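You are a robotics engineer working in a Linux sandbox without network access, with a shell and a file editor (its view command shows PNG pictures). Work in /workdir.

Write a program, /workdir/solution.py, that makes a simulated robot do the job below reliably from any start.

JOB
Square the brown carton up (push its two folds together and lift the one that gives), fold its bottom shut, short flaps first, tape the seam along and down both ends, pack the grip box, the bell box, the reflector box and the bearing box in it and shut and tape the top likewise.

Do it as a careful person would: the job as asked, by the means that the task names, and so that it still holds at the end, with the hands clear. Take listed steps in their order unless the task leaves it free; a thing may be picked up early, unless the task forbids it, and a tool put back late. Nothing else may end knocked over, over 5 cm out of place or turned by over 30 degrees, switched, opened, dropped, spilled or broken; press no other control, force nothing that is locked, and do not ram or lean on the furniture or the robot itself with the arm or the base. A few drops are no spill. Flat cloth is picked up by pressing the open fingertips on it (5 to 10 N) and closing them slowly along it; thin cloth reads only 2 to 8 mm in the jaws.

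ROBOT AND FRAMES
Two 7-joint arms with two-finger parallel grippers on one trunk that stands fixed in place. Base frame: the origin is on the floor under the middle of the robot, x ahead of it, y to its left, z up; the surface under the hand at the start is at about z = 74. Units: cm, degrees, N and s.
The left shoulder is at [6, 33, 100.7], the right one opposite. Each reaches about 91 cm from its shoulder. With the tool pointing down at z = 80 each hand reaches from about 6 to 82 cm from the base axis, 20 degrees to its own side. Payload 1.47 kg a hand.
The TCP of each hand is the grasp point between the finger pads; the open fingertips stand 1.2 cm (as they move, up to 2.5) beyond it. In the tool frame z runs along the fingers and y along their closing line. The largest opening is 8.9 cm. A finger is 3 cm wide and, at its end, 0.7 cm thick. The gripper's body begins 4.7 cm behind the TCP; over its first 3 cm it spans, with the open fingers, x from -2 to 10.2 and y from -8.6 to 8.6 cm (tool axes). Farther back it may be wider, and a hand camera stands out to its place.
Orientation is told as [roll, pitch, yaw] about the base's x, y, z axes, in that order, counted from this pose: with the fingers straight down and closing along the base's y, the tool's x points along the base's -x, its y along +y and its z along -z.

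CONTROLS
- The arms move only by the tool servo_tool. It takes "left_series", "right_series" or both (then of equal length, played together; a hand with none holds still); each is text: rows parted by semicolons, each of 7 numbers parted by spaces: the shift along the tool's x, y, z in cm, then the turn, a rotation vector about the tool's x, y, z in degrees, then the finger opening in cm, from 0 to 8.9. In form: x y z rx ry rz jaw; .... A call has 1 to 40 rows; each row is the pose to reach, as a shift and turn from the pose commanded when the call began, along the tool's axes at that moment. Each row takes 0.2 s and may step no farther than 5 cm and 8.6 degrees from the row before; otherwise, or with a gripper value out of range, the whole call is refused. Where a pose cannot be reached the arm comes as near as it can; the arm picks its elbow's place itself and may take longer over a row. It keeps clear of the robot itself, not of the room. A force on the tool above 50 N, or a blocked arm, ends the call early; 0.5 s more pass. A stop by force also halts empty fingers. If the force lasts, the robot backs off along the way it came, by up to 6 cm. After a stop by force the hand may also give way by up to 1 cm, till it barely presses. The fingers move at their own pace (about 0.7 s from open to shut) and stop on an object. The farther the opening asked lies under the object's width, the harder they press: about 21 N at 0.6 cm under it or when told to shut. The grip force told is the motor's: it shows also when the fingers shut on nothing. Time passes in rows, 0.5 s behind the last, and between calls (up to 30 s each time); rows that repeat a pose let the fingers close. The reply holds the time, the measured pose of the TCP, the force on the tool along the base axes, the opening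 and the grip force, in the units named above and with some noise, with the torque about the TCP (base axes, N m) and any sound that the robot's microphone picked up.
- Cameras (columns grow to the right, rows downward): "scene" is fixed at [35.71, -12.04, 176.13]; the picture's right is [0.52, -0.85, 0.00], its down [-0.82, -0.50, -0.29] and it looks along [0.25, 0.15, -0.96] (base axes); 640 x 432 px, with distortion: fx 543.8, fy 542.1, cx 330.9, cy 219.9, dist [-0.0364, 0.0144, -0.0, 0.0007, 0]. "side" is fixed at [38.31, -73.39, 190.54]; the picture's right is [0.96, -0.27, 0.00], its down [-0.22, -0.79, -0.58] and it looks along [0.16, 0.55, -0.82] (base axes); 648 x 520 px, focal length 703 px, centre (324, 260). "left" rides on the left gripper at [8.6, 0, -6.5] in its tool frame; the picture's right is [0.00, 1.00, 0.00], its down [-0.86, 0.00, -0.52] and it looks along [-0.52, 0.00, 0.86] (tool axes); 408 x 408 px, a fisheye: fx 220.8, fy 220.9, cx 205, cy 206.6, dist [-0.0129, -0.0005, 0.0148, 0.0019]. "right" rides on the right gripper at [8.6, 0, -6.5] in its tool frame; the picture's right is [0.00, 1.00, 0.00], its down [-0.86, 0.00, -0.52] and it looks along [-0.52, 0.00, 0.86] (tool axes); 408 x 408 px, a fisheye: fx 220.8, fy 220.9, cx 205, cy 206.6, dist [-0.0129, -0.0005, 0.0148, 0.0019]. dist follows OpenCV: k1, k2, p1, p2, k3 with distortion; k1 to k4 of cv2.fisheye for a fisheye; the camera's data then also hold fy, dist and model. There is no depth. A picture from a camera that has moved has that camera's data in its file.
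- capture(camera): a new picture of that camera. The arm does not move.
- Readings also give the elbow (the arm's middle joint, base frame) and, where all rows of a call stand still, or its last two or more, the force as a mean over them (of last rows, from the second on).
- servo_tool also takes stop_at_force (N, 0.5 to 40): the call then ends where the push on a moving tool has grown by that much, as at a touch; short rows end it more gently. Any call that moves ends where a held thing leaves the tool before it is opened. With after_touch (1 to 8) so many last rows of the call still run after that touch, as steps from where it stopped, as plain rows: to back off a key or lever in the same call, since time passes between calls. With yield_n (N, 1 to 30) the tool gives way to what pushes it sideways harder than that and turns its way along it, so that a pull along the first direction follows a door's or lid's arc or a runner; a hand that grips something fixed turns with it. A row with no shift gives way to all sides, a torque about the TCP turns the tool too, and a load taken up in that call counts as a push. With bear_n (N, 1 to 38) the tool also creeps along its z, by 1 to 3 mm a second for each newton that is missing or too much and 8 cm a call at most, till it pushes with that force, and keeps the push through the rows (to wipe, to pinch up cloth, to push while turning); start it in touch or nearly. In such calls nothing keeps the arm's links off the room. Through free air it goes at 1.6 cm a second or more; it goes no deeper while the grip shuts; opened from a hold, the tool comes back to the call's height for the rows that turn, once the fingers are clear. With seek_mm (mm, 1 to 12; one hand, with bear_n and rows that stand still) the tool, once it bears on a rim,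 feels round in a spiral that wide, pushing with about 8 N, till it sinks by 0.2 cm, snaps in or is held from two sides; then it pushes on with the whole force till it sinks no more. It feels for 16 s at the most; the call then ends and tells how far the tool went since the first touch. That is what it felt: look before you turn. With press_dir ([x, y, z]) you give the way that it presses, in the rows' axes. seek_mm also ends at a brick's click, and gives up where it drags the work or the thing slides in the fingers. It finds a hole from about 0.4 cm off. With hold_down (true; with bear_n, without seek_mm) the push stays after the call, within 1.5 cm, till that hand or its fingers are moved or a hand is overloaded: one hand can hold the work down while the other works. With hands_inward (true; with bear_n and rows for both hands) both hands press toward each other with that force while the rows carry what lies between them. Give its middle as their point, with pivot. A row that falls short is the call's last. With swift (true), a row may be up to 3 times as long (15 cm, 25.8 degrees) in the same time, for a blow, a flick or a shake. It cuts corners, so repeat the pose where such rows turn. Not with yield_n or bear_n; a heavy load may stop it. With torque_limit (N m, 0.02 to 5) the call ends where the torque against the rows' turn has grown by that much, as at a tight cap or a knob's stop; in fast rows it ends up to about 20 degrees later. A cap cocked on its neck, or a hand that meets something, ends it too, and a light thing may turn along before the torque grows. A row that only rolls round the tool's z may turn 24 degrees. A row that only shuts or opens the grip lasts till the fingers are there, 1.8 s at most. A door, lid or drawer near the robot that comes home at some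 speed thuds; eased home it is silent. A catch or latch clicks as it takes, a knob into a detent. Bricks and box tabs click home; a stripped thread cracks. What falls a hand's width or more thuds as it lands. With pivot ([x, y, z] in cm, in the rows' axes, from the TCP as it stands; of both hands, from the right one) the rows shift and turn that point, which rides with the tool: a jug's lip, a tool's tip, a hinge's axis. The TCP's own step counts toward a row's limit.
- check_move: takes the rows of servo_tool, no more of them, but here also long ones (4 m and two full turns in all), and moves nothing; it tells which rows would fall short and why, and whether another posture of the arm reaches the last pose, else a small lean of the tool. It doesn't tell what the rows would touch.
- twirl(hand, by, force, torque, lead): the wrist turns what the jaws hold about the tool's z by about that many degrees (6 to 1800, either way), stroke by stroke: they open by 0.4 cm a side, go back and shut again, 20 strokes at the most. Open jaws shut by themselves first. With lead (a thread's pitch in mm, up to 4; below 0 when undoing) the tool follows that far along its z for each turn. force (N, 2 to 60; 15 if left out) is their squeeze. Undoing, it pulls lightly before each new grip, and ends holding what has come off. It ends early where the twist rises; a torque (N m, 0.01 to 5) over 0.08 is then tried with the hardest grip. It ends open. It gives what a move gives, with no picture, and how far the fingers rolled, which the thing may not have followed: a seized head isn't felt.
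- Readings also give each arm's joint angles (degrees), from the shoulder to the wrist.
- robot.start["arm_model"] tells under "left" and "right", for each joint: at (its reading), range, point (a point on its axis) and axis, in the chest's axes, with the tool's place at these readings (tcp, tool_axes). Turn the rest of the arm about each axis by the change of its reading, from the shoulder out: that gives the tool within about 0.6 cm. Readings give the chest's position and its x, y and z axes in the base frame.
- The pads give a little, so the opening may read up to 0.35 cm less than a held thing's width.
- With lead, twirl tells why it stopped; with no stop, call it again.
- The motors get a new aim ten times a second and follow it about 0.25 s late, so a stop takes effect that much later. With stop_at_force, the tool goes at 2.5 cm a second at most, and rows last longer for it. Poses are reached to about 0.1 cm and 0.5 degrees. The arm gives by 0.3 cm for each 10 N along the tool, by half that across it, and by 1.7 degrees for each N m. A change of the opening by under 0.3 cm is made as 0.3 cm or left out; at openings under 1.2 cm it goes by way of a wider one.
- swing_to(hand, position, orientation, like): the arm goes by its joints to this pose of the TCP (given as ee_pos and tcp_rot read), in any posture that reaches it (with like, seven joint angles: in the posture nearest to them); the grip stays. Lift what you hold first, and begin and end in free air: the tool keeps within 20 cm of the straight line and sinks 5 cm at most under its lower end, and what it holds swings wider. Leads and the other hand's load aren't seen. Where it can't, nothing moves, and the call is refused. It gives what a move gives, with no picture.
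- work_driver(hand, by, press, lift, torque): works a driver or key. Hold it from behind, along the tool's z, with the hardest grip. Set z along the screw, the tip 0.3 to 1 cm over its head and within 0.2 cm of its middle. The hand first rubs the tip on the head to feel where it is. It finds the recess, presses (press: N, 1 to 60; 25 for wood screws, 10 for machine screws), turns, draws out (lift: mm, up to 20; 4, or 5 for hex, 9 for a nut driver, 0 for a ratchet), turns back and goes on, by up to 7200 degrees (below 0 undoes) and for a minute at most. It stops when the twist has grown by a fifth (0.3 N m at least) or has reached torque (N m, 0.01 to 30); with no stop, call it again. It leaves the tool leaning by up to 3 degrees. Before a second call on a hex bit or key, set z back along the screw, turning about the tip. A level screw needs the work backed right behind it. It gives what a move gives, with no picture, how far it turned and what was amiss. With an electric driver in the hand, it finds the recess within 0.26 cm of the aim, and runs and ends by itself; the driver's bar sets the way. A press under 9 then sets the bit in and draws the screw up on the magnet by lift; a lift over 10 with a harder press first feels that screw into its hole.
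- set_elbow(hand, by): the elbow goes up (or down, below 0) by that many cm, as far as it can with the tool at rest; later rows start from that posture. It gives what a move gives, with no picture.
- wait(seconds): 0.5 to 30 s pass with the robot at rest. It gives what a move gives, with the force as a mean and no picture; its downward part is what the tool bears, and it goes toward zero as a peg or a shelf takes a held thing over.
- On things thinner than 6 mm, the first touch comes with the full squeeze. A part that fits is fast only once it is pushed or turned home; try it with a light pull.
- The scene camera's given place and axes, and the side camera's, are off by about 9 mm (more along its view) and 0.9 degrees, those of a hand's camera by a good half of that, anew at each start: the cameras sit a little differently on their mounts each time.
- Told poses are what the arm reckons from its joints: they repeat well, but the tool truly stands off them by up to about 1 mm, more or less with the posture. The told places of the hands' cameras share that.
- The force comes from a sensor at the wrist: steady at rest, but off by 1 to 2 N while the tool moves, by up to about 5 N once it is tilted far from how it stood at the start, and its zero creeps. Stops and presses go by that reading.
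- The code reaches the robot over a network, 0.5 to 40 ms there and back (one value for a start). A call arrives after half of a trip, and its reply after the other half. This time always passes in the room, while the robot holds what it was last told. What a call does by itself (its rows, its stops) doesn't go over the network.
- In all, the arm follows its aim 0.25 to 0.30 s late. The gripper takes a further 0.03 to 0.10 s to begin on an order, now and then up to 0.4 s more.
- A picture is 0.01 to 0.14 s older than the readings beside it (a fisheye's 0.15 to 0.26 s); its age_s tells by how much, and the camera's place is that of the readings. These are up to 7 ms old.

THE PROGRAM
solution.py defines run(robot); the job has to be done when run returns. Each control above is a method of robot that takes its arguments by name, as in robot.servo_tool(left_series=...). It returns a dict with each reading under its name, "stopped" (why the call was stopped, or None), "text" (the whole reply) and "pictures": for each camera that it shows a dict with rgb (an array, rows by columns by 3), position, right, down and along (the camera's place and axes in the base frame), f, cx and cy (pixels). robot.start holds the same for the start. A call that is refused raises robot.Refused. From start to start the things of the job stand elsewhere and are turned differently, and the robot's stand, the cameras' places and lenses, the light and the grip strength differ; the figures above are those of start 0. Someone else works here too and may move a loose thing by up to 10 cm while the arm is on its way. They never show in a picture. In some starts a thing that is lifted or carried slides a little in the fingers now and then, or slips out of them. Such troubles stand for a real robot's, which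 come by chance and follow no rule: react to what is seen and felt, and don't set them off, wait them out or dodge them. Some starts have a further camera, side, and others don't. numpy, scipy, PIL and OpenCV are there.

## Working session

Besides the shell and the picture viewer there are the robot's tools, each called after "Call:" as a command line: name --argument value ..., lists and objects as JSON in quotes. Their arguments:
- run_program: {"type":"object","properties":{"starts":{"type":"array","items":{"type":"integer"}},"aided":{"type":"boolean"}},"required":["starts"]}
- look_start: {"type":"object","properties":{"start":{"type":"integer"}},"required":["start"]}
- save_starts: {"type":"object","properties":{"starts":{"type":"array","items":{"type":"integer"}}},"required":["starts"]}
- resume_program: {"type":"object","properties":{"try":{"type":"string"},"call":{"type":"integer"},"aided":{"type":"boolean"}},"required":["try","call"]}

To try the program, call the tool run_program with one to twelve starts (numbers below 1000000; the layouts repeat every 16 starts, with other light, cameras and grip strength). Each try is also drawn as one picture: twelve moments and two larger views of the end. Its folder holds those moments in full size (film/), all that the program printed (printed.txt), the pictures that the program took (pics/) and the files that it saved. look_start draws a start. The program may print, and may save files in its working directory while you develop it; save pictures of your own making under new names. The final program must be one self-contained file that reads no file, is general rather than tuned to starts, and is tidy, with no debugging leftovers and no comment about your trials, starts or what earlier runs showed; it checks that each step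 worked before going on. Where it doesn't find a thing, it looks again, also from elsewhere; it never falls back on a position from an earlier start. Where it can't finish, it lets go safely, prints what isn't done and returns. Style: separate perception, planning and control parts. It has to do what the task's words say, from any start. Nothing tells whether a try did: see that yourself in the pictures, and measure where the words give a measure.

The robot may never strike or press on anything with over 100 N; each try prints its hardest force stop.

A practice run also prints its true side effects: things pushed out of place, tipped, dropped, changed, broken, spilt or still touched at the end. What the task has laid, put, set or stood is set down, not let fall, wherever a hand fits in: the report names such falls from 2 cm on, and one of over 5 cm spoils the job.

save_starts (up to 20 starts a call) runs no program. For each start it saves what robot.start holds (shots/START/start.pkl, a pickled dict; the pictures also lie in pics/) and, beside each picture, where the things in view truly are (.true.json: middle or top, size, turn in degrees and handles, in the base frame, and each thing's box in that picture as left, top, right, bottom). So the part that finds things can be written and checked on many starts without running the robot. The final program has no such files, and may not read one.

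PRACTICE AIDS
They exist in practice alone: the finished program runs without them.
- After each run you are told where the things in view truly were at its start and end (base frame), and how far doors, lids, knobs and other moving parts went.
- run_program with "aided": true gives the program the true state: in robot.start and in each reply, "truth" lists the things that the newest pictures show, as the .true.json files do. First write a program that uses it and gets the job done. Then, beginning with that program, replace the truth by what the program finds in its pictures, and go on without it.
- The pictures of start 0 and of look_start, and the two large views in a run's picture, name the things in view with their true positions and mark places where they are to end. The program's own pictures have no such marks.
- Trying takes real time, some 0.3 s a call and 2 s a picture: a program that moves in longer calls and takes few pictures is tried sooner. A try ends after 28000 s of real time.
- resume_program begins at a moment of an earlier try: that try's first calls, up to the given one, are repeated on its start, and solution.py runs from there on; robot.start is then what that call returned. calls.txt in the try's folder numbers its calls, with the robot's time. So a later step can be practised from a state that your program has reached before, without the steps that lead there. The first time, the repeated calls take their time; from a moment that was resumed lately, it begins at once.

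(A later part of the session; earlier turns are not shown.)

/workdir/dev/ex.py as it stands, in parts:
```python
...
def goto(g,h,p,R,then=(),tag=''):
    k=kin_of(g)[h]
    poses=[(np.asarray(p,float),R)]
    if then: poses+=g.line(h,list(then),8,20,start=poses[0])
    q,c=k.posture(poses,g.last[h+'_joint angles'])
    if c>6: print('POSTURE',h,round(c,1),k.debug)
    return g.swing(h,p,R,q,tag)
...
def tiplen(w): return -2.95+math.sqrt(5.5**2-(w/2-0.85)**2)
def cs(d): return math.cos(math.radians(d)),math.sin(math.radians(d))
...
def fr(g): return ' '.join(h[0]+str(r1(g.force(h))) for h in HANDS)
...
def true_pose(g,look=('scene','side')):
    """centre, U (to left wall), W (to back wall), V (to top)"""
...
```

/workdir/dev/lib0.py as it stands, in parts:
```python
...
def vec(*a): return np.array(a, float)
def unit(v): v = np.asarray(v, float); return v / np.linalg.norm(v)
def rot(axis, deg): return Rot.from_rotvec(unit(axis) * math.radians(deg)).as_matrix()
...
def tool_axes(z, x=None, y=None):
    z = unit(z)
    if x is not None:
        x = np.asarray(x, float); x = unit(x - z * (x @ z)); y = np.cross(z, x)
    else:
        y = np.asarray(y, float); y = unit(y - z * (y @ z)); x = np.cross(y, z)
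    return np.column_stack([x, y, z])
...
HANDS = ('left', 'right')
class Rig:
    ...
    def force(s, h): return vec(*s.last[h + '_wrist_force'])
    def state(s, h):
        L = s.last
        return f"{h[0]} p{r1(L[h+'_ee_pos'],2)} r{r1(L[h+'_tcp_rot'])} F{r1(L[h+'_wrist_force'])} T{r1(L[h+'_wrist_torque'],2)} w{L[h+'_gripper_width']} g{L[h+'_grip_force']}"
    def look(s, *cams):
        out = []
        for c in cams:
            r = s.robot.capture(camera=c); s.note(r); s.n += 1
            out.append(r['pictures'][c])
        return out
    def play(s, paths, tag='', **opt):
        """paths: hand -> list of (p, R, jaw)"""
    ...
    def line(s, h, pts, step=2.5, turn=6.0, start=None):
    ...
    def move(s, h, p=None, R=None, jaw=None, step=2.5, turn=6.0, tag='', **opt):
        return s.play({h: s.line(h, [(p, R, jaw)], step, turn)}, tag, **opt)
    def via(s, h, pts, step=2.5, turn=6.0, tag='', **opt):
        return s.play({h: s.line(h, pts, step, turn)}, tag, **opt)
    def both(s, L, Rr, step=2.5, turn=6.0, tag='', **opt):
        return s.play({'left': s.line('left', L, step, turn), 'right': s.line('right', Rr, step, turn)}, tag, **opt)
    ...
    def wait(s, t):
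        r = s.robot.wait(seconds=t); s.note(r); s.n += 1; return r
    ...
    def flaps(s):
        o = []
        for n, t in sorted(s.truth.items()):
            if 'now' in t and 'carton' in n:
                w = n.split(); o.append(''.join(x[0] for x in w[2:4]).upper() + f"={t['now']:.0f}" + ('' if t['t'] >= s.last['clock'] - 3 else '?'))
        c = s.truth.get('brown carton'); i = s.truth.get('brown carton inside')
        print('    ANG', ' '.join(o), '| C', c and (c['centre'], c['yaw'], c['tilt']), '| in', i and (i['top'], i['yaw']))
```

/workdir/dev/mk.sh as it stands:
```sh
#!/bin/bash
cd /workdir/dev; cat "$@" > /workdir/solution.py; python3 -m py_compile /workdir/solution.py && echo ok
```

Call:
resume_program --try "015_start14" --call 56 --aided true

```text
start 14: the program ran to its end; ended at 127 s after 27 calls; force stops 0; side effects: none; picture: runs/017_start14/film.png
truly, at the start (base frame, cm): grip box middle [65.0, 16.5, 75.9], turned -90.0 degrees; brown carton inside top [54.2, -13.0, 81.3], turned -90.0 degrees; bell box middle [52.0, 16.5, 76.4], turned -90.0 degrees; reflector box middle [52.0, 7.2, 75.7], turned -90.0 degrees; bearing box middle [64.5, 7.2, 75.9], turned -90.0 degrees; brown carton front bottom flap middle [50.1, -13.0, 74.2], turned to 0.0 degrees (shut 90.0, open 0.0); brown carton left bottom flap middle [50.5, -10.0, 74.8], turned to 0.0 degrees (shut 90.0, open 0.0); brown carton back bottom flap middle [50.1, -27.0, 75.1], turned to 0.0 degrees (shut 90.0, open 0.0); brown carton left wall middle [58.5, -10.0, 74.8], turned to 2.0 degrees (shut 90.0, open 0.0); brown carton right bottom flap middle [50.5, -30.0, 74.4], turned to -0.0 degrees (shut 90.0, open 0.0); brown carton back wall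 middle [58.5, -27.0, 75.1], turned to 178.0 degrees (shut 90.0, open 0.0); brown carton right wall middle [58.5, -30.0, 74.4], turned to 2.0 degrees (shut 90.0, open 0.0); brown carton left top flap middle [66.4, -10.0, 74.8], turned to 0.0 degrees (shut 90.0, open 0.0); brown carton front top flap middle [66.8, -13.0, 74.2], turned to 0.0 degrees (shut 90.0, open 0.0); brown carton back top flap middle [66.8, -27.0, 75.1], turned to 0.0 degrees (shut 90.0, open 0.0); black spares tray middle [59.5, 12.0, 74.7], turned -90.0 degrees
truly, at the end (base frame, cm): brown carton middle [51.7, -11.0, 85.9], turned -91.0 degrees; grip box middle [65.0, 16.5, 75.9], turned -90.0 degrees; brown carton inside top [58.9, -11.1, 90.1], turned -91.0 degrees; bell box middle [52.0, 16.5, 76.4], turned -90.0 degrees; reflector box middle [52.0, 7.2, 75.7], turned -90.0 degrees; bearing box middle [64.5, 7.2, 75.9], turned -90.0 degrees; brown carton left bottom flap middle [59.0, -1.4, 93.9], turned to -0.0 degrees (shut 90.0, open 0.0); brown carton left wall middle [59.0, -1.4, 85.9], turned to 86.7 degrees (shut 90.0, open 0.0); brown carton right bottom flap middle [58.8, -19.6, 93.2], turned to 37.1 degrees (shut 90.0, open 0.0); brown carton front bottom flap middle [51.7, -11.0, 94.3], turned to -0.3 degrees (shut 90.0, open 0.0); brown carton right wall middle [58.7, -21.7, 85.9], turned to 86.7 degrees (shut 90.0, open 0.0); brown carton back bottom flap middle [66.0, -12.0, 94.3], turned to -0.0 degrees (shut 90.0, open 0.0); brown carton left top flap middle [59.0, -1.4, 77.9], turned to 0.0 degrees (shut 90.0, open 0.0); brown carton back wall middle [66.0, -12.0, 85.9], turned to 93.3 degrees (shut 90.0, open 0.0); black spares tray middle [59.5, 12.0, 74.7], turned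 -90.0 degrees; brown carton front top flap middle [51.7, -11.0, 77.5], turned to 0.3 degrees (shut 90.0, open 0.0)
truly, parts that move: brown carton front bottom flap turns from 90 (shut) to 0 (open) degrees: 0 at the start, -0.3 to 0.2 on the way, -0.3 at the end; brown carton left bottom flap turns from 90 (shut) to 0 (open) degrees: 0 at the start, 0 to 0 on the way, -0 at the end; brown carton back bottom flap turns from 90 (shut) to 0 (open) degrees: 0 at the start, 0 to 0 on the way, -0 at the end; brown carton left wall turns from 90 (shut) to 0 (open) degrees: 2 at the start, 2 to 92.9 on the way, 86.7 at the end; brown carton right bottom flap turns from 90 (shut) to 0 (open) degrees: -0 at the start, -0 to 70 on the way, 37.1 at the end; brown carton back wall turns from 90 (shut) to 0 (open) degrees: 178 at the start, 87.1 to 178 on the way, 93.3 at the end; brown carton right wall turns from 90 (shut) to 0 (open) degrees: 2 at the start, 2 to 92.9 on the way, 86.7 at the end; brown carton left top flap turns from 90 (shut) to 0 (open) degrees: 0 at the start, 0 to 0 on the way, 0 at the end
  pose [58.51, -21.42, 81.37] U [0.0, 1.0, 0.0] V [1.0, -0.0, 0.0] n 9 e 0.19
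[4] 97.5 swing  l p[58.51, -4.27, 91.38] r[60.3, -35.5, -135.3] F[-0.1, 0.0, 0.0] T[-0.02, -0.02, 0.02] w4.99 g0.1 [22.6, 21.0, 6.7, 115.7, 116.7, 34.3, -10.1] 
[5] 99.2 swing  r p[58.37, -38.57, 91.5] r[-60.0, -35.3, 135.1] F[-1.0, 1.9, 0.2] T[-0.08, -0.08, -0.23] w4.95 g0.1 [-29.0, 20.4, 0.0, 116.8, 71.4, 74.3, -5.9] 
l[0.3, 0.2, -0.1] r[-0.7, 0.7, 12.2]
l[0.1, 4.1, 1.2] r[1.3, -4.6, 11.3]
l[0.4, 6.8, -0.4] r[-0.8, -4.8, 0.3] [15.7, 50.5, 4.7, 76.3, 63.2, 79.6, 105.2] [-16.7, 51.7, -5.0, 71.4, 44.9, 110.5, 87.2]
  pose [56.79, -19.92, 87.0] U [0.03, 1.0, -0.02] V [-0.02, -0.02, -1.0] n 10 e 0.70
    ANG BB=0 BT=0 BW=87 FB=0? FT=0 LB=0 LT=0 LW=93 RB=-0 RT=-0 RW=93 | C ([49.6, -20.0, 87.2], -92.0, 91) | in ([56.9, -20.3, 91.2], -92.0)
l[0.5, 6.5, 0.1] r[-0.8, -4.2, 0.1]
l[0.1, 0.0, 0.0] r[-0.8, 2.0, 0.6]
  pose [56.7, -20.0, 85.89] U [0.02, 1.0, 0.0] V [0.0, 0.0, -1.0] n 8 e 0.41
    ANG BB=0 BT=1 BW=89 FB=0 FT=0? LB=0 LT=0 LW=91 RB=-0 RT=-0 RW=91 | C ([49.5, -20.0, 85.9], -92.0, 90) | in ([56.7, -20.2, 90.1], -92.0)
[19] 118.0 swing  r p[49.55, -19.83, 102.31] r[0.2, -0.1, -91.0] F[0.3, 0.2, 0.4] T[-0.03, 0.03, 0.01] w4.95 g0.0 [-71.2, 34.2, 105.9, 110.9, -33.4, 81.3, -45.6] 
r p[49.47, -19.77, 96.26] r[0.1, 0.1, -91.2] F[-0.6, 0.6, 3.9] T[0.01, 0.03, 0.01] w0.0 g13.9
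r p[54.98, -26.97, 96.25] r[0.1, 0.3, -16.2] F[-1.2, -0.3, 2.6] T[-0.05, 0.02, -0.02] w0.0 g14.2
  pose [58.85, -11.51, 85.89] U [0.03, 1.0, 0.0] V [-0.0, 0.0, -1.0] n 9 e 0.79
    ANG BB=-0 BT=1? BW=93 FB=-0 FT=0 LB=-0 LT=0 LW=87 RB=37 RT=1 RW=87 | C ([51.7, -11.0, 85.9], -91.0, 90) | in ([58.9, -11.1, 90.1], -91.0)
```

```bash
cd /workdir/dev
cat >> ex.py <<'E'
PARK={'left':vec(36,36,130),'right':vec(36,-42,130)}
def park_pose(h,R): return PARK[h]+24.7*R[:,2],R
def park(g,*hs,rise=0):
    P={}
    for h in hs:
        p,R=g.cmd[h]; P[h]=g.line(h,[(p+rise*Z,),park_pose(h,R)],4,8)
    g.play(P)
def enter(g,h,path,jaw=None):
    """from park: turn to the path's first orientation in a posture that lasts"""
    p,R=park_pose(h,path[0][1])
    if jaw is not None and abs(jaw-g.jaw[h])>0.2: g.move(h,jaw=jaw)
    goto(g,h,p,R,then=path)
def chk(r):
    if r['stopped'] or 'out of reach' in r['text']: print('!!',r['stopped'] or [l for l in r['text'].split('\n') if 'reach' in l])
    return r
E
cat > e10.py <<'E'
def run(robot):
    g = Rig(robot); g.verbose=False
    park(g,'left','right',rise=8)
    c,U,Wd,V=true_pose(g); g.flaps()
    U=unit(U*[1,1,0]); n=np.cross(Z,U)
    def pinch(c,a,up,jaw):
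        Q=rot(Z,a); R=tool_axes(-Z,x=Q@U)
        return vec(c[0],c[1],0)+Q@n*7.18+Z*(96.3+up),R,jaw
    c2=vec(58,-20,0); A=72
    path=[pinch(c+(c2-c)*s,A*s,0,0) for s in np.linspace(0,1,14)[1:]]
    enter(g,'right',[pinch(c,0,7,4)]+path[::3],4)
    g.via('right',[pinch(c,0,7,4),pinch(c,0,0,4)],step=3); g.move('right',jaw=0); print(g.state('right'))
    g.via('right',path); print(g.state('right'))
    g.move('right',jaw=4); g.via('right',[pinch(c2,A,7,4)]); park(g,'right')
    c,U,Wd,V=true_pose(g); g.flaps()
    U=unit(U*[1,1,0]); top=vec(c[0],c[1],c[2]+4.45)
    def push(h,a,r=5.0,gap=0):
        out=U if h=='left' else -U
        ca,sa=cs(a); d=Z*ca-out*sa; nrm=out*ca+Z*sa
        P=top+out*10.0+d*r+nrm*(0.35+gap)
        lean=(30 if h=='left' else 12)
        R=tool_axes(-Z*cs(lean)[0]-out*cs(lean)[1],x=out)
        return P-2.48*R[:,2]+1.5*R[:,0],R,0
    for h in HANDS: enter(g,h,[push(h,0,12,3)]+[push(h,a) for a in (0,45,90,130)],0)
    g.both([push('left',0,12,3),push('left',0,5,1.5)],[push('right',0,12,3),push('right',0,5,1.5)],step=3); print(fr(g))
    prev=0
    def go(a):
        nonlocal prev
        ks=np.linspace(prev,a,max(3,int(abs(a-prev)/5)))[1:]; prev=a
        chk(g.play({h:g.line(h,[push(h,k) for k in ks]) for h in HANDS})); print(a,fr(g)); g.flaps()
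    g.look('side','scene')
    for a in (10,30,60,90,110,130): go(a)
    g.look('side','scene')
    for a in (110,90,70): go(a)
    g.both([(g.cmd['left'][0]+10*Z,)],[(g.cmd['right'][0]+10*Z,)]); park(g,'left','right')
    true_pose(g); g.flaps()
E
./mk.sh lib0.py kin.py ex.py e10.py; sed -n 68,76p ../runs/017_start14/calls.txt
```

```text
ok
68 108.2 s capture
69 108.2 s capture
70 110.8 s servo_tool
71 112.6 s servo_tool
72 114.3 s servo_tool
73 114.3 s capture
74 114.4 s capture
75 118.0 s swing_to
76 120.1 s servo_tool
```

Call:
resume_program --try "017_start14" --call 74 --aided true

```text
start 14: the program ran to its end; ended at 168 s after 35 calls; force stops 0; side effects: none; picture: runs/018_start14/film.png
truly, at the start (base frame, cm): grip box middle [65.0, 16.5, 75.9], turned -90.0 degrees; brown carton inside top [54.2, -13.0, 81.3], turned -90.0 degrees; bell box middle [52.0, 16.5, 76.4], turned -90.0 degrees; reflector box middle [52.0, 7.2, 75.7], turned -90.0 degrees; bearing box middle [64.5, 7.2, 75.9], turned -90.0 degrees; brown carton front bottom flap middle [50.1, -13.0, 74.2], turned to 0.0 degrees (shut 90.0, open 0.0); brown carton left bottom flap middle [50.5, -10.0, 74.8], turned to 0.0 degrees (shut 90.0, open 0.0); brown carton back bottom flap middle [50.1, -27.0, 75.1], turned to 0.0 degrees (shut 90.0, open 0.0); brown carton left wall middle [58.5, -10.0, 74.8], turned to 2.0 degrees (shut 90.0, open 0.0); brown carton right bottom flap middle [50.5, -30.0, 74.4], turned to -0.0 degrees (shut 90.0, open 0.0); brown carton back wall middle [58.5, -27.0, 75.1], turned to 178.0 degrees (shut 90.0, open 0.0); brown carton right wall middle [58.5, -30.0, 74.4], turned to 2.0 degrees (shut 90.0, open 0.0); brown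 carton left top flap middle [66.4, -10.0, 74.8], turned to 0.0 degrees (shut 90.0, open 0.0); brown carton front top flap middle [66.8, -13.0, 74.2], turned to 0.0 degrees (shut 90.0, open 0.0); brown carton back top flap middle [66.8, -27.0, 75.1], turned to 0.0 degrees (shut 90.0, open 0.0); black spares tray middle [59.5, 12.0, 74.7], turned -90.0 degrees
truly, at the end (base frame, cm): brown carton middle [59.0, -26.2, 85.9], turned -25.0 degrees; grip box middle [65.0, 16.5, 75.9], turned -90.0 degrees; brown carton inside top [62.0, -19.7, 90.1], turned -25.0 degrees; bell box middle [52.0, 16.5, 76.4], turned -90.0 degrees; reflector box middle [52.0, 7.2, 75.7], turned -90.0 degrees; bearing box middle [64.5, 7.2, 75.9], turned -90.0 degrees; brown carton front bottom flap middle [59.0, -26.2, 94.3], turned to 0.1 degrees (shut 90.0, open 0.0); brown carton left bottom flap middle [53.1, -15.5, 93.9], turned to -0.0 degrees (shut 90.0, open 0.0); brown carton left wall middle [53.1, -15.5, 85.9], turned to 87.2 degrees (shut 90.0, open 0.0); brown carton front top flap middle [59.0, -26.2, 77.5], turned to 0.4 degrees (shut 90.0, open 0.0); brown carton left top flap middle [53.1, -15.5, 77.9], turned to 0.0 degrees (shut 90.0, open 0.0); brown carton right bottom flap middle [68.6, -22.6, 91.4], turned to 73.0 degrees (shut 90.0, open 0.0); red tape gun middle [60.3, -51.5, 76.9], turned -2.0 degrees
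truly, parts that move: brown carton front bottom flap turns from 90 (shut) to 0 (open) degrees: 0 at the start, 0 to 0.2 on the way, 0.1 at the end; brown carton left bottom flap turns from 90 (shut) to 0 (open) degrees: 0 at the start, 0 to 0 on the way, -0 at the end; brown carton back bottom flap turns from 90 (shut) to 0 (open) degrees: 0 at the start, -2.2 to 0 on the way, -1.4 at the end; brown carton left wall turns from 90 (shut) to 0 (open) degrees: 2 at the start, 2 to 92.9 on the way, 87.2 at the end; brown carton right bottom flap turns from 90 (shut) to 0 (open) degrees: -0 at the start, -0 to 140.5 on the way, 73 at the end; brown carton back wall turns from 90 (shut) to 0 (open) degrees: 178 at the start, 87.1 to 178 on the way, 92.8 at the end; brown carton right wall turns from 90 (shut) to 0 (open) degrees: 2 at the start, 2 to 92.9 on the way, 87.2 at the end; brown carton left top flap turns from 90 (shut) to 0 (open) degrees: 0 at the start, 0 to 0 on the way, 0 at the end
] 141.8 swing  l p[47.45, 31.37, 108.65] r[-0.1, -29.9, -21.8] F[-0.1, 0.1, 0.0] T[-0.01, -0.01, 0.0] w0.0 g17.0 [55.1, -49.7, -42.9, 136.5, -34.5, 55.4, -173.7] 
POSTURE right 323.1 (array([-12., -32.,  -4., 130.,  -0.,  94.,   7.]), array([ 5., 42.,  4., 68.,  4., 81., 28.]), np.float64(6.24), -17)
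[17] 147.2 swing  r p[31.26, -40.04, 105.83] r[0.3, -12.1, 158.2] F[0.2, 0.5, 0.3] T[-0.09, 0.01, 0.04] w0.0 g15.9 [-11.2, -32.0, -3.9, 129.4, -0.7, 94.6, 7.5] 
l[0.4, -0.1, -0.2] r[0.1, 0.6, 0.1]
!! ['right hand out of reach, approached as far as the arm can: row 3 (row 3: the arm is stretched; short by 2.2 cm and 0.0 degrees)']
10 l[-0.1, -0.3, -0.1] r[-0.2, 0.3, 0.2]
    ANG BB=0 BT=1 BW=98 FB=0 FT=0 LB=0 LT=0 LW=82 RB=-0 RT=-0 RW=82 | C ([55.8, -26.8, 85.9], -19.0, 90) | in ([58.1, -20.0, 90.1], -19.0)
30 l[-0.2, -0.1, 0.0] r[1.2, -0.9, 4.4]
    ANG BB=-2 BT=11 BW=95 FB=0 FT=-1 LB=0 LT=0 LW=85 RB=55 RT=-0 RW=85 | C ([59.3, -26.5, 87.8], -22.0, 89) | in ([62.9, -20.3, 92.0], -22.0)
60 l[-0.1, -0.3, -0.2] r[-1.0, 0.4, 3.5]
    ANG BB=-2 BT=4 BW=93 FB=0 FT=-0 LB=0 LT=0? LW=87 RB=75 RT=-0 RW=87 | C ([59.1, -26.2, 87.5], -24.0, 89) | in ([62.7, -20.0, 91.7], -24.0)
90 l[0.2, 0.0, -0.2] r[-1.5, 0.1, 5.6]
    ANG BB=-1 BT=1 BW=93 FB=0 FT=0 LB=-0 LT=0? LW=87 RB=90 RT=-0 RW=87 | C ([58.0, -25.4, 85.9], -25.0, 90) | in ([61.0, -18.9, 90.1], -25.0)
110 l[0.2, -0.2, 0.3] r[-0.3, 0.1, 5.3]
    ANG BB=-1 BT=1 BW=93 FB=0 FT=0 LB=-0 LT=0? LW=87 RB=119 RT=-0 RW=87 | C ([58.0, -25.4, 85.9], -25.0, 90) | in ([61.0, -18.9, 90.1], -25.0)
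130 l[-0.1, -0.1, 0.2] r[-1.0, 0.9, 3.1]
    ANG BB=-1 BT=1 BW=93 FB=0 FT=0 LB=-0 LT=0? LW=87 RB=140 RT=-0 RW=87 | C ([58.4, -25.6, 86.3], -25.0, 90) | in ([61.6, -19.2, 90.5], -25.0)
110 l[0.0, -0.2, 0.1] r[-0.4, 1.0, 1.4]
    ANG BB=-1 BT=1 BW=93 FB=0 FT=0 LB=-0 LT=0? LW=87 RB=116 RT=-0 RW=87 | C ([58.9, -26.1, 85.9], -25.0, 90) | in ([61.9, -19.6, 90.1], -25.0)
90 l[-0.1, -0.2, 0.0] r[-0.4, 0.4, 1.0]
    ANG BB=-1 BT=1 BW=93 FB=0 FT=0 LB=-0 LT=0? LW=87 RB=94 RT=-0 RW=87 | C ([59.0, -26.2, 85.9], -25.0, 90) | in ([62.1, -19.7, 90.1], -25.0)
70 l[0.1, 0.0, 0.1] r[0.1, 0.3, 0.3]
    ANG BB=-1 BT=1 BW=93 FB=0 FT=0 LB=-0 LT=0? LW=87 RB=75 RT=-0 RW=87 | C ([59.0, -26.2, 85.9], -25.0, 90) | in ([62.0, -19.7, 90.1], -25.0)
  pose [62.26, -19.88, 85.87] U [-0.9, 0.44, 0.0] V [-0.01, -0.0, -1.0] n 6 e 0.44
    ANG BB=-1? BT=1? BW=93? FB=0 FT=0 LB=-0 LT=0 LW=87 RB=73 RT=-0? RW=87? | C ([59.0, -26.2, 85.9], -25.0, 90) | in ([62.0, -19.7, 90.1], -25.0)
```

```bash
cd /workdir; head -14 runs/018_start14/printed.txt | cut -c1-220; python3 dev/mont.py 18 side 0:6 3 0.85
```

```text
  pose [56.69, -19.98, 85.89] U [0.02, 1.0, 0.0] V [-0.0, 0.0, -1.0] n 9 e 0.44
    ANG BB=0 BW=89 FB=0 LB=0 LT=0 LW=91 RB=-0 RT=-0 RW=91 | C ([49.5, -20.0, 85.9], -92.0, 90) | in ([56.7, -20.2, 90.1], -92.0)
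[5] 122.3 swing  r p[35.97, -41.98, 105.31] r[0.2, 0.2, -91.3] F[0.2, 0.4, 0.5] T[-0.06, 0.02, 0.0] w3.96 g0.0 [-10.7, -32.9, -4.7, 132.6, -2.3, 80.1, -102.9] 
r p[49.52, -19.82, 96.29] r[0.0, 0.0, -91.4] F[0.4, 0.5, 0.4] T[-0.06, 0.09, -0.03] w0.35 g17.4
r p[55.65, -26.77, 96.33] r[-0.1, 0.0, -19.2] F[0.0, 0.0, 0.4] T[-0.06, -0.02, -0.01] w0.35 g16.7
  pose [59.24, -20.48, 85.89] U [-0.93, 0.37, -0.01] V [0.0, -0.0, -1.0] n 9 e 1.99
    ANG BB=0 BT=1 BW=98 FB=0 FT=0 LB=0 LT=0 LW=82 RB=-0 RT=-0 RW=82 | C ([55.8, -26.8, 85.9], -19.0, 90) | in ([58.1, -20.0, 90.1], -19.0)
POSTURE left 201.8 (array([  44.,  -43.,  -36.,  138.,  -23.,   50., -175.]), array([  45.,   30.,    6.,   99.,  -36.,   28., -124.]), np.float64(3.9), 0)
[15] 141.8 swing  l p[47.45, 31.37, 108.65] r[-0.1, -29.9, -21.8] F[-0.1, 0.1, 0.0] T[-0.01, -0.01, 0.0] w0.0 g17.0 [55.1, -49.7, -42.9, 136.5, -34.5, 55.4, -173.7] 
POSTURE right 323.1 (array([-12., -32.,  -4., 130.,  -0.,  94.,   7.]), array([ 5., 42.,  4., 68.,  4., 81., 28.]), np.float64(6.24), -17)
[17] 147.2 swing  r p[31.26, -40.04, 105.83] r[0.3, -12.1, 158.2] F[0.2, 0.5, 0.3] T[-0.09, 0.01, 0.04] w0.0 g15.9 [-11.2, -32.0, -3.9, 129.4, -0.7, 94.6, 7.5] 
l[0.4, -0.1, -0.2] r[0.1, 0.6, 0.1]
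!! ['right hand out of reach, approached as far as the arm can: row 3 (row 3: the arm is stretched; short by 2.2 cm and 0.0 degrees)']
10 l[-0.1, -0.3, -0.1] r[-0.2, 0.3, 0.2]
['096_side.png', '099_side.png', '111_side.png', '119_side.png', '128_side.png', '137_side.png'] (884, 1653, 3)
```

View /tmp/m.png

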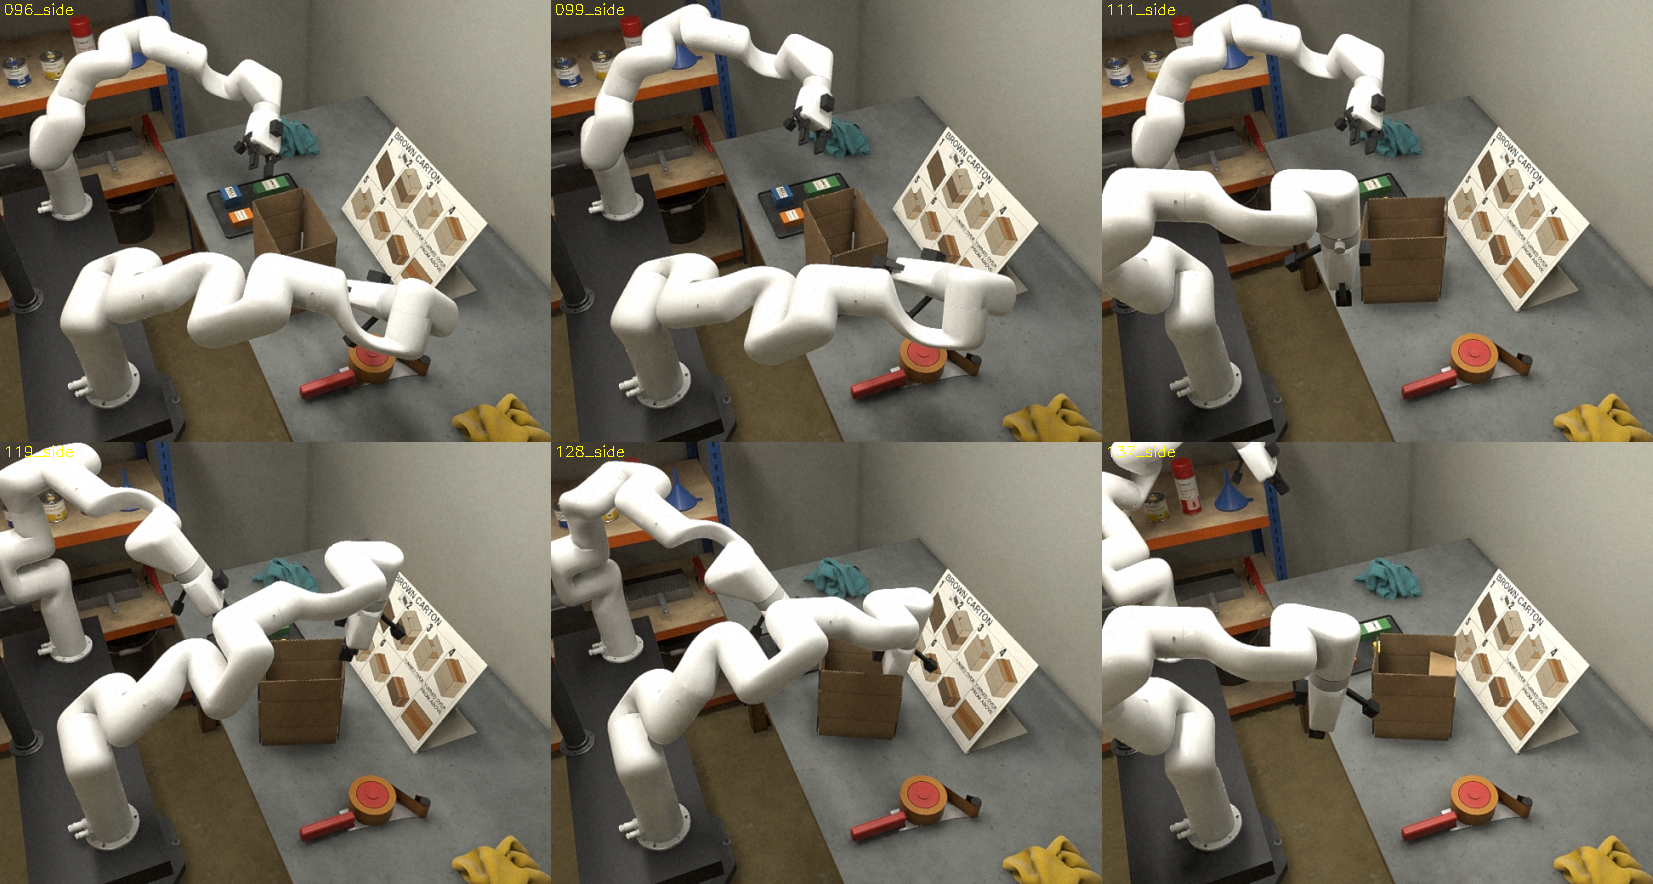

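```bash
cd /workdir/dev
cat >> ex.py <<'E'
def tip_on(P,n,R,jaw=0):
    """closed (or open) fingertip centred over P, touching the plane with normal n"""
    hw=0.65 if jaw<0.5 else jaw/2+0.7
    L=2.48 if jaw<0.5 else tiplen(jaw)
    return P+n*(1.5*abs(R[:,0]@n)+hw*abs(R[:,1]@n))-L*R[:,2],R,jaw
def tv(g,name,key='pivot'): return vec(*g.truth['brown carton '+name][key])
def fl(g): return ' '.join(f"{k}={g.truth['brown carton '+n]['now']:.0f}" for k,n in (('LB','left bottom flap'),('RB','right bottom flap'),('FB','front bottom flap'),('BB','back bottom flap'),('LW','left wall'),('FT','front top flap'),('BT','back top flap')) if 'brown carton '+n in g.truth)+' '+str(g.truth['brown carton inside']['top'])+str(g.truth['brown carton inside']['yaw'])
E
cat > e11.py <<'E'
def run(robot):
    g = Rig(robot); g.verbose=False
    g.look('scene','side')
    hinge={'left':tv(g,'left bottom flap'),'right':tv(g,'right bottom flap')}
    U=unit((hinge['left']-hinge['right'])*[1,1,0]); print(hinge,U)
    def push(h,a,r=4.8,gap=0):
        out=U if h=='left' else -U
        ca,sa=cs(a); d=Z*ca-out*sa; nrm=out*ca+Z*sa
        lean=(40 if h=='left' else -10)
        R=tool_axes(-Z*cs(lean)[0]-out*cs(lean)[1],x=-U)
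        return tip_on(hinge[h]+d*r+nrm*(0.18+gap),nrm,R)
    for h in HANDS: enter(g,h,[push(h,0,10.5,1.5)]+[push(h,a) for a in (0,45,90,130)],0)
    chk(g.both([push('left',0,10.5,1.5),push('left',0,4.8,1.5)],[push('right',0,10.5,1.5),push('right',0,4.8,1.5)],step=3)); print(fr(g))
    f0={h:g.force(h) for h in HANDS}
    prev=-10
    def go(a,w=0.5):
        nonlocal prev
        ks=np.linspace(prev,a,max(3,int(abs(a-prev)/5)))[1:]; prev=a
        chk(g.play({h:g.line(h,[push(h,k) for k in ks]+[push(h,a)]*2) for h in HANDS}))
        ca,sa=cs(a); o=[]
        for h in HANDS:
            out=U if h=='left' else -U; F=g.force(h)-f0[h]
            o.append(f"n{F@(out*ca+Z*sa):.1f} r{F@(Z*ca-out*sa):.1f}")
        print(a,*o,fl(g))
    g.look('side','scene')
    for a in (0,15,30,60,30,15,60,90,60,30,90): go(a)
    g.wait(15); go(90)
    for a in (60,40,90,125,90,70,50,125): go(a)
    g.look('side','scene')
    g.wait(15)
    for a in (125,90,70,50): go(a)
    g.both([(g.cmd['left'][0]+8*Z,)],[(g.cmd['right'][0]+8*Z,)]); park(g,'left','right')
    true_pose(g); g.flaps()
E
./mk.sh lib0.py kin.py ex.py e11.py; sed -n 84,90p ../runs/018_start14/calls.txt
```

```text
ok
84 131.9 s servo_tool
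85 134.1 s servo_tool
86 134.1 s capture
87 134.2 s capture
88 135.3 s servo_tool
89 141.8 s swing_to
90 142.9 s servo_tool
```

Call:
resume_program --try "018_start14" --call 87 --aided true

```text
start 14: the program ran to its end; ended at 231 s after 41 calls; force stops 0; side effects: none; picture: runs/019_start14/film.png
truly, at the start (base frame, cm): grip box middle [65.0, 16.5, 75.9], turned -90.0 degrees; brown carton inside top [54.2, -13.0, 81.3], turned -90.0 degrees; bell box middle [52.0, 16.5, 76.4], turned -90.0 degrees; reflector box middle [52.0, 7.2, 75.7], turned -90.0 degrees; bearing box middle [64.5, 7.2, 75.9], turned -90.0 degrees; brown carton front bottom flap middle [50.1, -13.0, 74.2], turned to 0.0 degrees (shut 90.0, open 0.0); brown carton left bottom flap middle [50.5, -10.0, 74.8], turned to 0.0 degrees (shut 90.0, open 0.0); brown carton back bottom flap middle [50.1, -27.0, 75.1], turned to 0.0 degrees (shut 90.0, open 0.0); brown carton left wall middle [58.5, -10.0, 74.8], turned to 2.0 degrees (shut 90.0, open 0.0); brown carton right bottom flap middle [50.5, -30.0, 74.4], turned to -0.0 degrees (shut 90.0, open 0.0); brown carton back wall middle [58.5, -27.0, 75.1], turned to 178.0 degrees (shut 90.0, open 0.0); brown carton right wall middle [58.5, -30.0, 74.4], turned to 2.0 degrees (shut 90.0, open 0.0); brown carton left top flap middle [66.4, -10.0, 74.8], turned to 0.0 degrees (shut 90.0, open 0.0); brown carton front top flap middle [66.8, -13.0, 74.2], turned to 0.0 degrees (shut 90.0, open 0.0); brown carton back top flap middle [66.8, -27.0, 75.1], turned to 0.0 degrees (shut 90.0, open 0.0); black spares tray middle [59.5, 12.0, 74.7], turned -90.0 degrees
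truly, at the end (base frame, cm): brown carton middle [56.2, -27.1, 85.9], turned -19.0 degrees; grip box middle [65.0, 16.5, 75.9], turned -90.0 degrees; brown carton inside top [58.5, -20.3, 90.1], turned -19.0 degrees; bell box middle [52.0, 16.5, 76.4], turned -90.0 degrees; reflector box middle [52.0, 7.2, 75.7], turned -90.0 degrees; bearing box middle [64.5, 7.2, 75.9], turned -90.0 degrees; brown carton front bottom flap middle [56.1, -27.2, 94.3], turned to -1.4 degrees (shut 90.0, open 0.0); brown carton left bottom flap middle [52.3, -18.4, 91.4], turned to 72.5 degrees (shut 90.0, open 0.0); brown carton left wall middle [49.1, -17.2, 85.9], turned to 87.3 degrees (shut 90.0, open 0.0); brown carton right bottom flap middle [65.2, -22.5, 91.3], turned to 73.7 degrees (shut 90.0, open 0.0); brown carton front top flap middle [56.2, -27.1, 77.5], turned to 0.4 degrees (shut 90.0, open 0.0); red tape gun middle [60.3, -51.5, 76.9], turned -2.0 degrees; brown carton back bottom flap middle [61.4, -13.7, 94.3], turned to -1.1 degrees (shut 90.0, open 0.0); brown carton left top flap middle [49.1, -17.2, 77.9], turned to 0.0 degrees (shut 90.0, open 0.0); brown carton right wall middle [68.4, -23.7, 85.9], turned to 87.3 degrees (shut 90.0, open 0.0); brown carton back wall middle [61.4, -13.7, 85.9], turned to 92.7 degrees (shut 90.0, open 0.0)
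truly, parts that move: brown carton front bottom flap turns from 90 (shut) to 0 (open) degrees: 0 at the start, -1.5 to 0.2 on the way, -1.4 at the end; brown carton left bottom flap turns from 90 (shut) to 0 (open) degrees: 0 at the start, 0 to 120.8 on the way, 72.5 at the end; brown carton back bottom flap turns from 90 (shut) to 0 (open) degrees: 0 at the start, -1.1 to 0 on the way, -1.1 at the end; brown carton left wall turns from 90 (shut) to 0 (open) degrees: 2 at the start, 2 to 91.4 on the way, 87.3 at the end; brown carton right bottom flap turns from 90 (shut) to 0 (open) degrees: -0 at the start, -0 to 123.7 on the way, 73.7 at the end; brown carton back wall turns from 90 (shut) to 0 (open) degrees: 178 at the start, 88.6 to 178 on the way, 92.7 at the end; brown carton right wall turns from 90 (shut) to 0 (open) degrees: 2 at the start, 2 to 91.4 on the way, 87.3 at the end; brown carton left top flap turns from 90 (shut) to 0 (open) degrees: 0 at the start, 0 to 0 on the way, 0 at the end
 0.0, 0.0] T[0.02, -0.01, 0.0] w0.0 g16.5 [-12.2, -32.2, -3.6, 134.2, -2.8, 68.3, 5.0] 
l[-0.2, -0.1, -0.3] r[-0.2, 0.3, 0.1]
0 n0.9 r-0.1 n1.0 r0.6 LB=2 RB=2 FB=0 BB=0 LW=82 FT=0 BT=1 [57.9, -20.1, 90.1]-19.0
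15 n3.9 r-1.1 n4.4 r-1.7 LB=16 RB=12 FB=0 BB=0 LW=85 FT=0 BT=1 [58.4, -20.3, 90.4]-20.0
30 n3.2 r-0.8 n3.1 r-2.3 LB=40 RB=13 FB=0 BB=0 LW=87 FT=0 BT=1 [57.3, -19.9, 90.2]-19.0
60 n3.7 r-0.7 n5.8 r0.1 LB=69 RB=38 FB=0 BB=0 LW=87 FT=0 BT=1 [56.5, -19.8, 90.1]-19.0
30 n0.4 r0.6 n-0.1 r-0.2 LB=44 RB=16 FB=0 BB=0 LW=87 FT=0 BT=1 [56.5, -19.7, 90.1]-19.0
15 n-0.2 r0.2 n0.2 r0.3 LB=34 RB=16 FB=0 BB=0 LW=87 FT=0 BT=1 [56.5, -19.7, 90.1]-19.0
60 n4.2 r-1.3 n4.2 r-2.5 LB=66 RB=48 FB=-1 BB=0 LW=86 FT=0 BT=1 [57.3, -20.0, 90.1]-19.0
90 n3.3 r-1.7 n3.4 r-1.1 LB=86 RB=87 FB=-2 BB=-1 LW=87 FT=0 BT=1 [57.4, -20.1, 90.1]-19.0
60 n1.6 r1.2 n0.3 r-0.3 LB=68 RB=51 FB=-2 BB=-1 LW=87 FT=0 BT=1 [57.4, -20.1, 90.1]-19.0
30 n0.0 r0.3 n0.1 r-0.2 LB=44 RB=43 FB=-2 BB=-1 LW=87 FT=0 BT=1 [57.4, -20.1, 90.1]-19.0
90 n3.4 r-1.6 n2.5 r-1.8 LB=87 RB=89 FB=-2 BB=-1 LW=87 FT=0 BT=1 [58.0, -20.2, 90.1]-19.0
90 n3.5 r-1.1 n2.1 r-1.0 LB=87 RB=89 FB=-2 BB=-1 LW=87 FT=0 BT=1 [58.0, -20.2, 90.1]-19.0
60 n1.0 r-0.2 n0.3 r-0.5 LB=64 RB=56 FB=-2 BB=-1 LW=87 FT=0 BT=1 [58.0, -20.2, 90.1]-19.0
40 n-0.1 r0.2 n0.5 r-0.3 LB=51 RB=52 FB=-2 BB=-1 LW=87 FT=0 BT=1 [58.0, -20.2, 90.1]-19.0
90 n3.0 r-1.5 n1.9 r-0.8 LB=87 RB=89 FB=-2 BB=-1 LW=87 FT=0 BT=1 [58.3, -20.2, 90.1]-19.0
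125 n2.9 r-2.0 n5.1 r-2.5 LB=120 RB=124 FB=-2 BB=-1 LW=87 FT=0 BT=1 [58.3, -20.2, 90.1]-19.0
90 n1.5 r-0.2 n0.7 r-0.6 LB=89 RB=90 FB=-2 BB=-1 LW=87 FT=0 BT=1 [58.3, -20.3, 90.1]-19.0
70 n0.8 r0.3 n0.0 r-0.4 LB=72 RB=68 FB=-2 BB=-1 LW=87 FT=0 BT=1 [58.3, -20.3, 90.1]-19.0
50 n-0.2 r0.2 n0.1 r-0.2 LB=62 RB=64 FB=-1 BB=-1 LW=87 FT=0 BT=1 [58.3, -20.3, 90.1]-19.0
125 n3.2 r-2.0 n4.4 r-2.3 LB=120 RB=123 FB=-1 BB=-1 LW=87 FT=0 BT=1 [58.5, -20.3, 90.1]-19.0
125 n2.9 r-1.4 n3.9 r-2.2 LB=121 RB=123 FB=-1 BB=-1 LW=87 FT=0 BT=1 [58.5, -20.3, 90.1]-19.0
90 n0.9 r0.2 n0.6 r-0.6 LB=89 RB=90 FB=-1 BB=-1 LW=87 FT=0 BT=1 [58.5, -20.3, 90.1]-19.0
70 n-0.1 r0.1 n-0.1 r-0.3 LB=72 RB=74 FB=-1 BB=-1 LW=87 FT=0 BT=1 [58.5, -20.3, 90.1]-19.0
50 n-0.1 r0.2 n0.1 r-0.5 LB=72 RB=74 FB=-1 BB=-1 LW=87 FT=0 BT=1 [58.5, -20.3, 90.1]-19.0
  pose [58.76, -20.44, 85.89] U [-0.94, 0.33, 0.0] V [-0.0, -0.0, -1.0] n 9 e 0.64
    ANG BB=-1 BT=1? BW=93 FB=-1 FT=0 LB=72 LT=0 LW=87 RB=74 RT=-0? RW=87 | C ([56.2, -27.1, 85.9], -19.0, 90) | in ([58.5, -20.3, 90.1], -19.0)
```

```bash
cd /workdir/dev
cat > e12.py <<'E'
def run(robot):
    g = Rig(robot); g.verbose=False
    c,U,Wd,V=true_pose(g); U=unit(U*[1,1,0]); S=np.cross(U,Z)
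    print(U,S)
    hinge={'left':tv(g,'back bottom flap'),'right':tv(g,'front bottom flap')}
    def push(h,a,r=4.8,gap=0):
        out=S if h=='left' else -S
        ca,sa=cs(a); d=Z*ca-out*sa; nrm=out*ca+Z*sa
        z=-unit(Z+out*0.9+U*(0.45 if h=='left' else 0))
        R=tool_axes(z,x=-U if h=='right' else -U)
        return tip_on(hinge[h]+d*r+nrm*(0.18+gap),nrm,R)
    for h in HANDS: enter(g,h,[push(h,0,10.5,3)]+[push(h,a) for a in (0,45,90)],0)
    chk(g.both([push('left',0,10.5,3),push('left',0,4.8,1.5)],[push('right',0,10.5,3),push('right',0,4.8,1.5)],step=3)); print(fr(g))
    f0={h:g.force(h) for h in HANDS}
    prev=-10
    def go(a,w=0.5):
        nonlocal prev
        ks=np.linspace(prev,a,max(3,int(abs(a-prev)/5)))[1:]; prev=a
        chk(g.play({h:g.line(h,[push(h,k) for k in ks]+[push(h,a)]*2) for h in HANDS}))
        ca,sa=cs(a); o=[]
        for h in HANDS:
            out=S if h=='left' else -S; F=g.force(h)-f0[h]
            o.append(f"n{F@(out*ca+Z*sa):.1f} r{F@(Z*ca-out*sa):.1f}")
        print(a,*o,fl(g))
        return max(abs(g.force(h)-f0[h]).max() for h in HANDS)
    g.look('side','scene')
    for a in (0,10,20,30,45,60,75,90,94):
        if go(a)>16: break
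    g.look('side','scene','left','right')
    g.wait(20)
    for a in (70,50,35): go(a)
    g.both([(g.cmd['left'][0]+8*Z,)],[(g.cmd['right'][0]+8*Z,)]); park(g,'left','right')
    true_pose(g); g.flaps()
E
./mk.sh lib0.py kin.py ex.py e12.py; tail -1 ../runs/019_start14/calls.txt
```

```text
ok
128 231.4 s capture
```

Call:
resume_program --try "019_start14" --call 128 --aided true

```text
start 14: the program ran to its end; ended at 274 s after 23 calls; force stops 2, the hardest at 55 N; side effects: none; picture: runs/020_start14/film.png
truly, at the start (base frame, cm): grip box middle [65.0, 16.5, 75.9], turned -90.0 degrees; brown carton inside top [54.2, -13.0, 81.3], turned -90.0 degrees; bell box middle [52.0, 16.5, 76.4], turned -90.0 degrees; reflector box middle [52.0, 7.2, 75.7], turned -90.0 degrees; bearing box middle [64.5, 7.2, 75.9], turned -90.0 degrees; brown carton front bottom flap middle [50.1, -13.0, 74.2], turned to 0.0 degrees (shut 90.0, open 0.0); brown carton left bottom flap middle [50.5, -10.0, 74.8], turned to 0.0 degrees (shut 90.0, open 0.0); brown carton back bottom flap middle [50.1, -27.0, 75.1], turned to 0.0 degrees (shut 90.0, open 0.0); brown carton left wall middle [58.5, -10.0, 74.8], turned to 2.0 degrees (shut 90.0, open 0.0); brown carton right bottom flap middle [50.5, -30.0, 74.4], turned to -0.0 degrees (shut 90.0, open 0.0); brown carton back wall middle [58.5, -27.0, 75.1], turned to 178.0 degrees (shut 90.0, open 0.0); brown carton right wall middle [58.5, -30.0, 74.4], turned to 2.0 degrees (shut 90.0, open 0.0); brown carton left top flap middle [66.4, -10.0, 74.8], turned to 0.0 degrees (shut 90.0, open 0.0); brown carton front top flap middle [66.8, -13.0, 74.2], turned to 0.0 degrees (shut 90.0, open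 0.0); brown carton back top flap middle [66.8, -27.0, 75.1], turned to 0.0 degrees (shut 90.0, open 0.0); black spares tray middle [59.5, 12.0, 74.7], turned -90.0 degrees
truly, at the end (base frame, cm): brown carton middle [47.3, -26.0, 85.9], turned -6.0 degrees; grip box middle [65.0, 16.5, 75.9], turned -90.0 degrees; brown carton inside top [48.1, -18.9, 90.1], turned -6.0 degrees; bell box middle [52.0, 16.5, 76.4], turned -90.0 degrees; reflector box middle [52.0, 7.2, 75.7], turned -90.0 degrees; bearing box middle [64.5, 7.2, 75.9], turned -90.0 degrees; brown carton front bottom flap middle [47.3, -26.0, 94.3], turned to 1.0 degrees (shut 90.0, open 0.0); brown carton left bottom flap middle [41.4, -18.1, 91.4], turned to 71.9 degrees (shut 90.0, open 0.0); brown carton back bottom flap middle [48.9, -11.8, 94.3], turned to 0.9 degrees (shut 90.0, open 0.0); brown carton right bottom flap middle [54.8, -19.6, 91.4], turned to 73.1 degrees (shut 90.0, open 0.0); brown carton left wall middle [38.0, -17.8, 85.9], turned to 89.9 degrees (shut 90.0, open 0.0); brown carton back wall middle [48.9, -11.8, 85.9], turned to 90.1 degrees (shut 90.0, open 0.0); brown carton right wall middle [58.2, -20.0, 85.9], turned to 89.9 degrees (shut 90.0, open 0.0); brown carton front top flap middle [47.3, -26.0, 77.5], turned to 0.7 degrees (shut 90.0, open 0.0); brown carton left top flap middle [38.0, -17.8, 77.9], turned to 0.0 degrees (shut 90.0, open 0.0); brown carton back top flap middle [48.9, -11.8, 77.5], turned to 1.1 degrees (shut 90.0, open 0.0)
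truly, parts that move: brown carton front bottom flap turns from 90 (shut) to 0 (open) degrees: 0 at the start, -1.5 to 12.9 on the way, 1 at the end; brown carton left bottom flap turns from 90 (shut) to 0 (open) degrees: 0 at the start, 0 to 120.8 on the way, 71.9 at the end; brown carton back bottom flap turns from 90 (shut) to 0 (open) degrees: 0 at the start, -1.1 to 12.9 on the way, 0.9 at the end; brown carton left wall turns from 90 (shut) to 0 (open) degrees: 2 at the start, 2 to 89.9 on the way, 89.9 at the end; brown carton right bottom flap turns from 90 (shut) to 0 (open) degrees: -0 at the start, -0 to 123.7 on the way, 73.1 at the end; brown carton back wall turns from 90 (shut) to 0 (open) degrees: 178 at the start, 90.1 to 178 on the way, 90.1 at the end; brown carton right wall turns from 90 (shut) to 0 (open) degrees: 2 at the start, 2 to 89.9 on the way, 89.9 at the end; brown carton left top flap turns from 90 (shut) to 0 (open) degrees: 0 at the start, 0 to 0 on the way, 0 at the end
  pose [58.76, -20.44, 85.89] U [-0.94, 0.33, 0.0] V [-0.0, -0.0, -1.0] n 9 e 0.64
[-0.94276474  0.3334586   0.        ] [ 0.3334586   0.94276474 -0.        ]
[3] 233.1 swing  l p[38.14, 18.68, 112.59] r[43.5, 14.0, 173.2] F[0.0, -0.2, -0.1] T[0.0, 0.01, -0.02] w0.0 g16.3 [-2.0, -35.1, -1.6, 133.6, 44.8, 81.0, -23.0] 
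[4] 234.8 swing  r p[41.51, -26.4, 111.7] r[-41.8, 0.1, 160.6] F[-0.2, 1.3, 0.1] T[-0.11, -0.06, -0.05] w0.0 g16.5 [-9.6, -32.6, -3.8, 132.0, 40.4, 78.2, -1.2] 
l[0.2, -0.3, -0.5] r[-0.4, 1.5, 0.0]
0 n0.1 r0.3 n0.2 r-0.2 LB=72 RB=74 FB=-1 BB=-1 LW=87 FT=0 BT=1 [58.4, -20.3, 90.1]-19.0
10 n3.7 r-1.1 n3.4 r-0.9 LB=73 RB=74 FB=6 BB=6 LW=89 FT=0 BT=1 [58.7, -20.3, 90.1]-20.0
20 n8.2 r-2.5 n8.4 r-1.6 LB=73 RB=74 FB=10 BB=10 LW=90 FT=0 BT=1 [59.0, -20.3, 90.1]-21.0
30 n17.0 r-6.1 n19.0 r-4.4 LB=73 RB=74 FB=10 BB=10 LW=90 FT=0 BT=1 [59.3, -20.3, 90.1]-21.0
!! stopped in row 7 (right hand): the force on the tool passed its limit at 55 N (the readings are from after the stop); the commanded pose is now the measured one
70 n4.0 r-3.6 n4.4 r-4.2 LB=76 RB=75 FB=12 BB=11 LW=90 FT=-1 BT=2 [60.1, -20.4, 90.1]-21.0
!! stopped in row 4 (right hand): the force on the tool passed its limit at 52 N (the readings are from after the stop); the commanded pose is now the measured one
50 n4.3 r-2.1 n5.3 r-2.2 LB=75 RB=75 FB=11 BB=11 LW=90 FT=-1 BT=2 [60.3, -20.3, 90.1]-21.0
35 n22.1 r-8.5 n23.6 r-5.5 LB=75 RB=75 FB=12 BB=12 LW=90 FT=0 BT=0 [59.7, -20.3, 90.1]-21.0
  pose [48.1, -18.9, 85.9] U [-0.99, 0.11, 0.0] V [-0.0, -0.0, -1.0] n 10 e 0.16
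    ANG BB=1 BT=1 BW=90 FB=1 FT=1 LB=72 LT=0 LW=90 RB=73 RW=90 | C ([47.3, -26.0, 85.9], -6.0, 90) | in ([48.1, -18.9, 90.1], -6.0)
```

```bash
cd /workdir/dev
python3 - <<'E'
a=open('e11.py').read(); b=open('e12.py').read()
a=a.replace("def run(robot):\n    g = Rig(robot); g.verbose=False\n","def shorts(g):\n")
i=a.index("    for a in (0,15,30"); j=a.index("    g.both([(g.cmd['left'][0]+8*Z")
a=a[:i]+"""    for a in (0,60,100,130,143): go(a)
    g.look('side','scene')
    g.wait(15)
    for a in (143,100,80,65): go(a)
    go(143); g.wait(30)
    for a in (143,100,80,65): go(a)
"""+a[j:]
b=b.replace("    c,U,Wd,V=true_pose(g); U=","    shorts(g)\n    c,U,Wd,V=true_pose(g); U=").replace("        if go(a)>16: break\n","        if go(a)>12 and a<80: go(-15); return\n")
open('e13.py','w').write(a+b)
E
./mk.sh lib0.py kin.py ex.py e13.py
```

```text
ok
```

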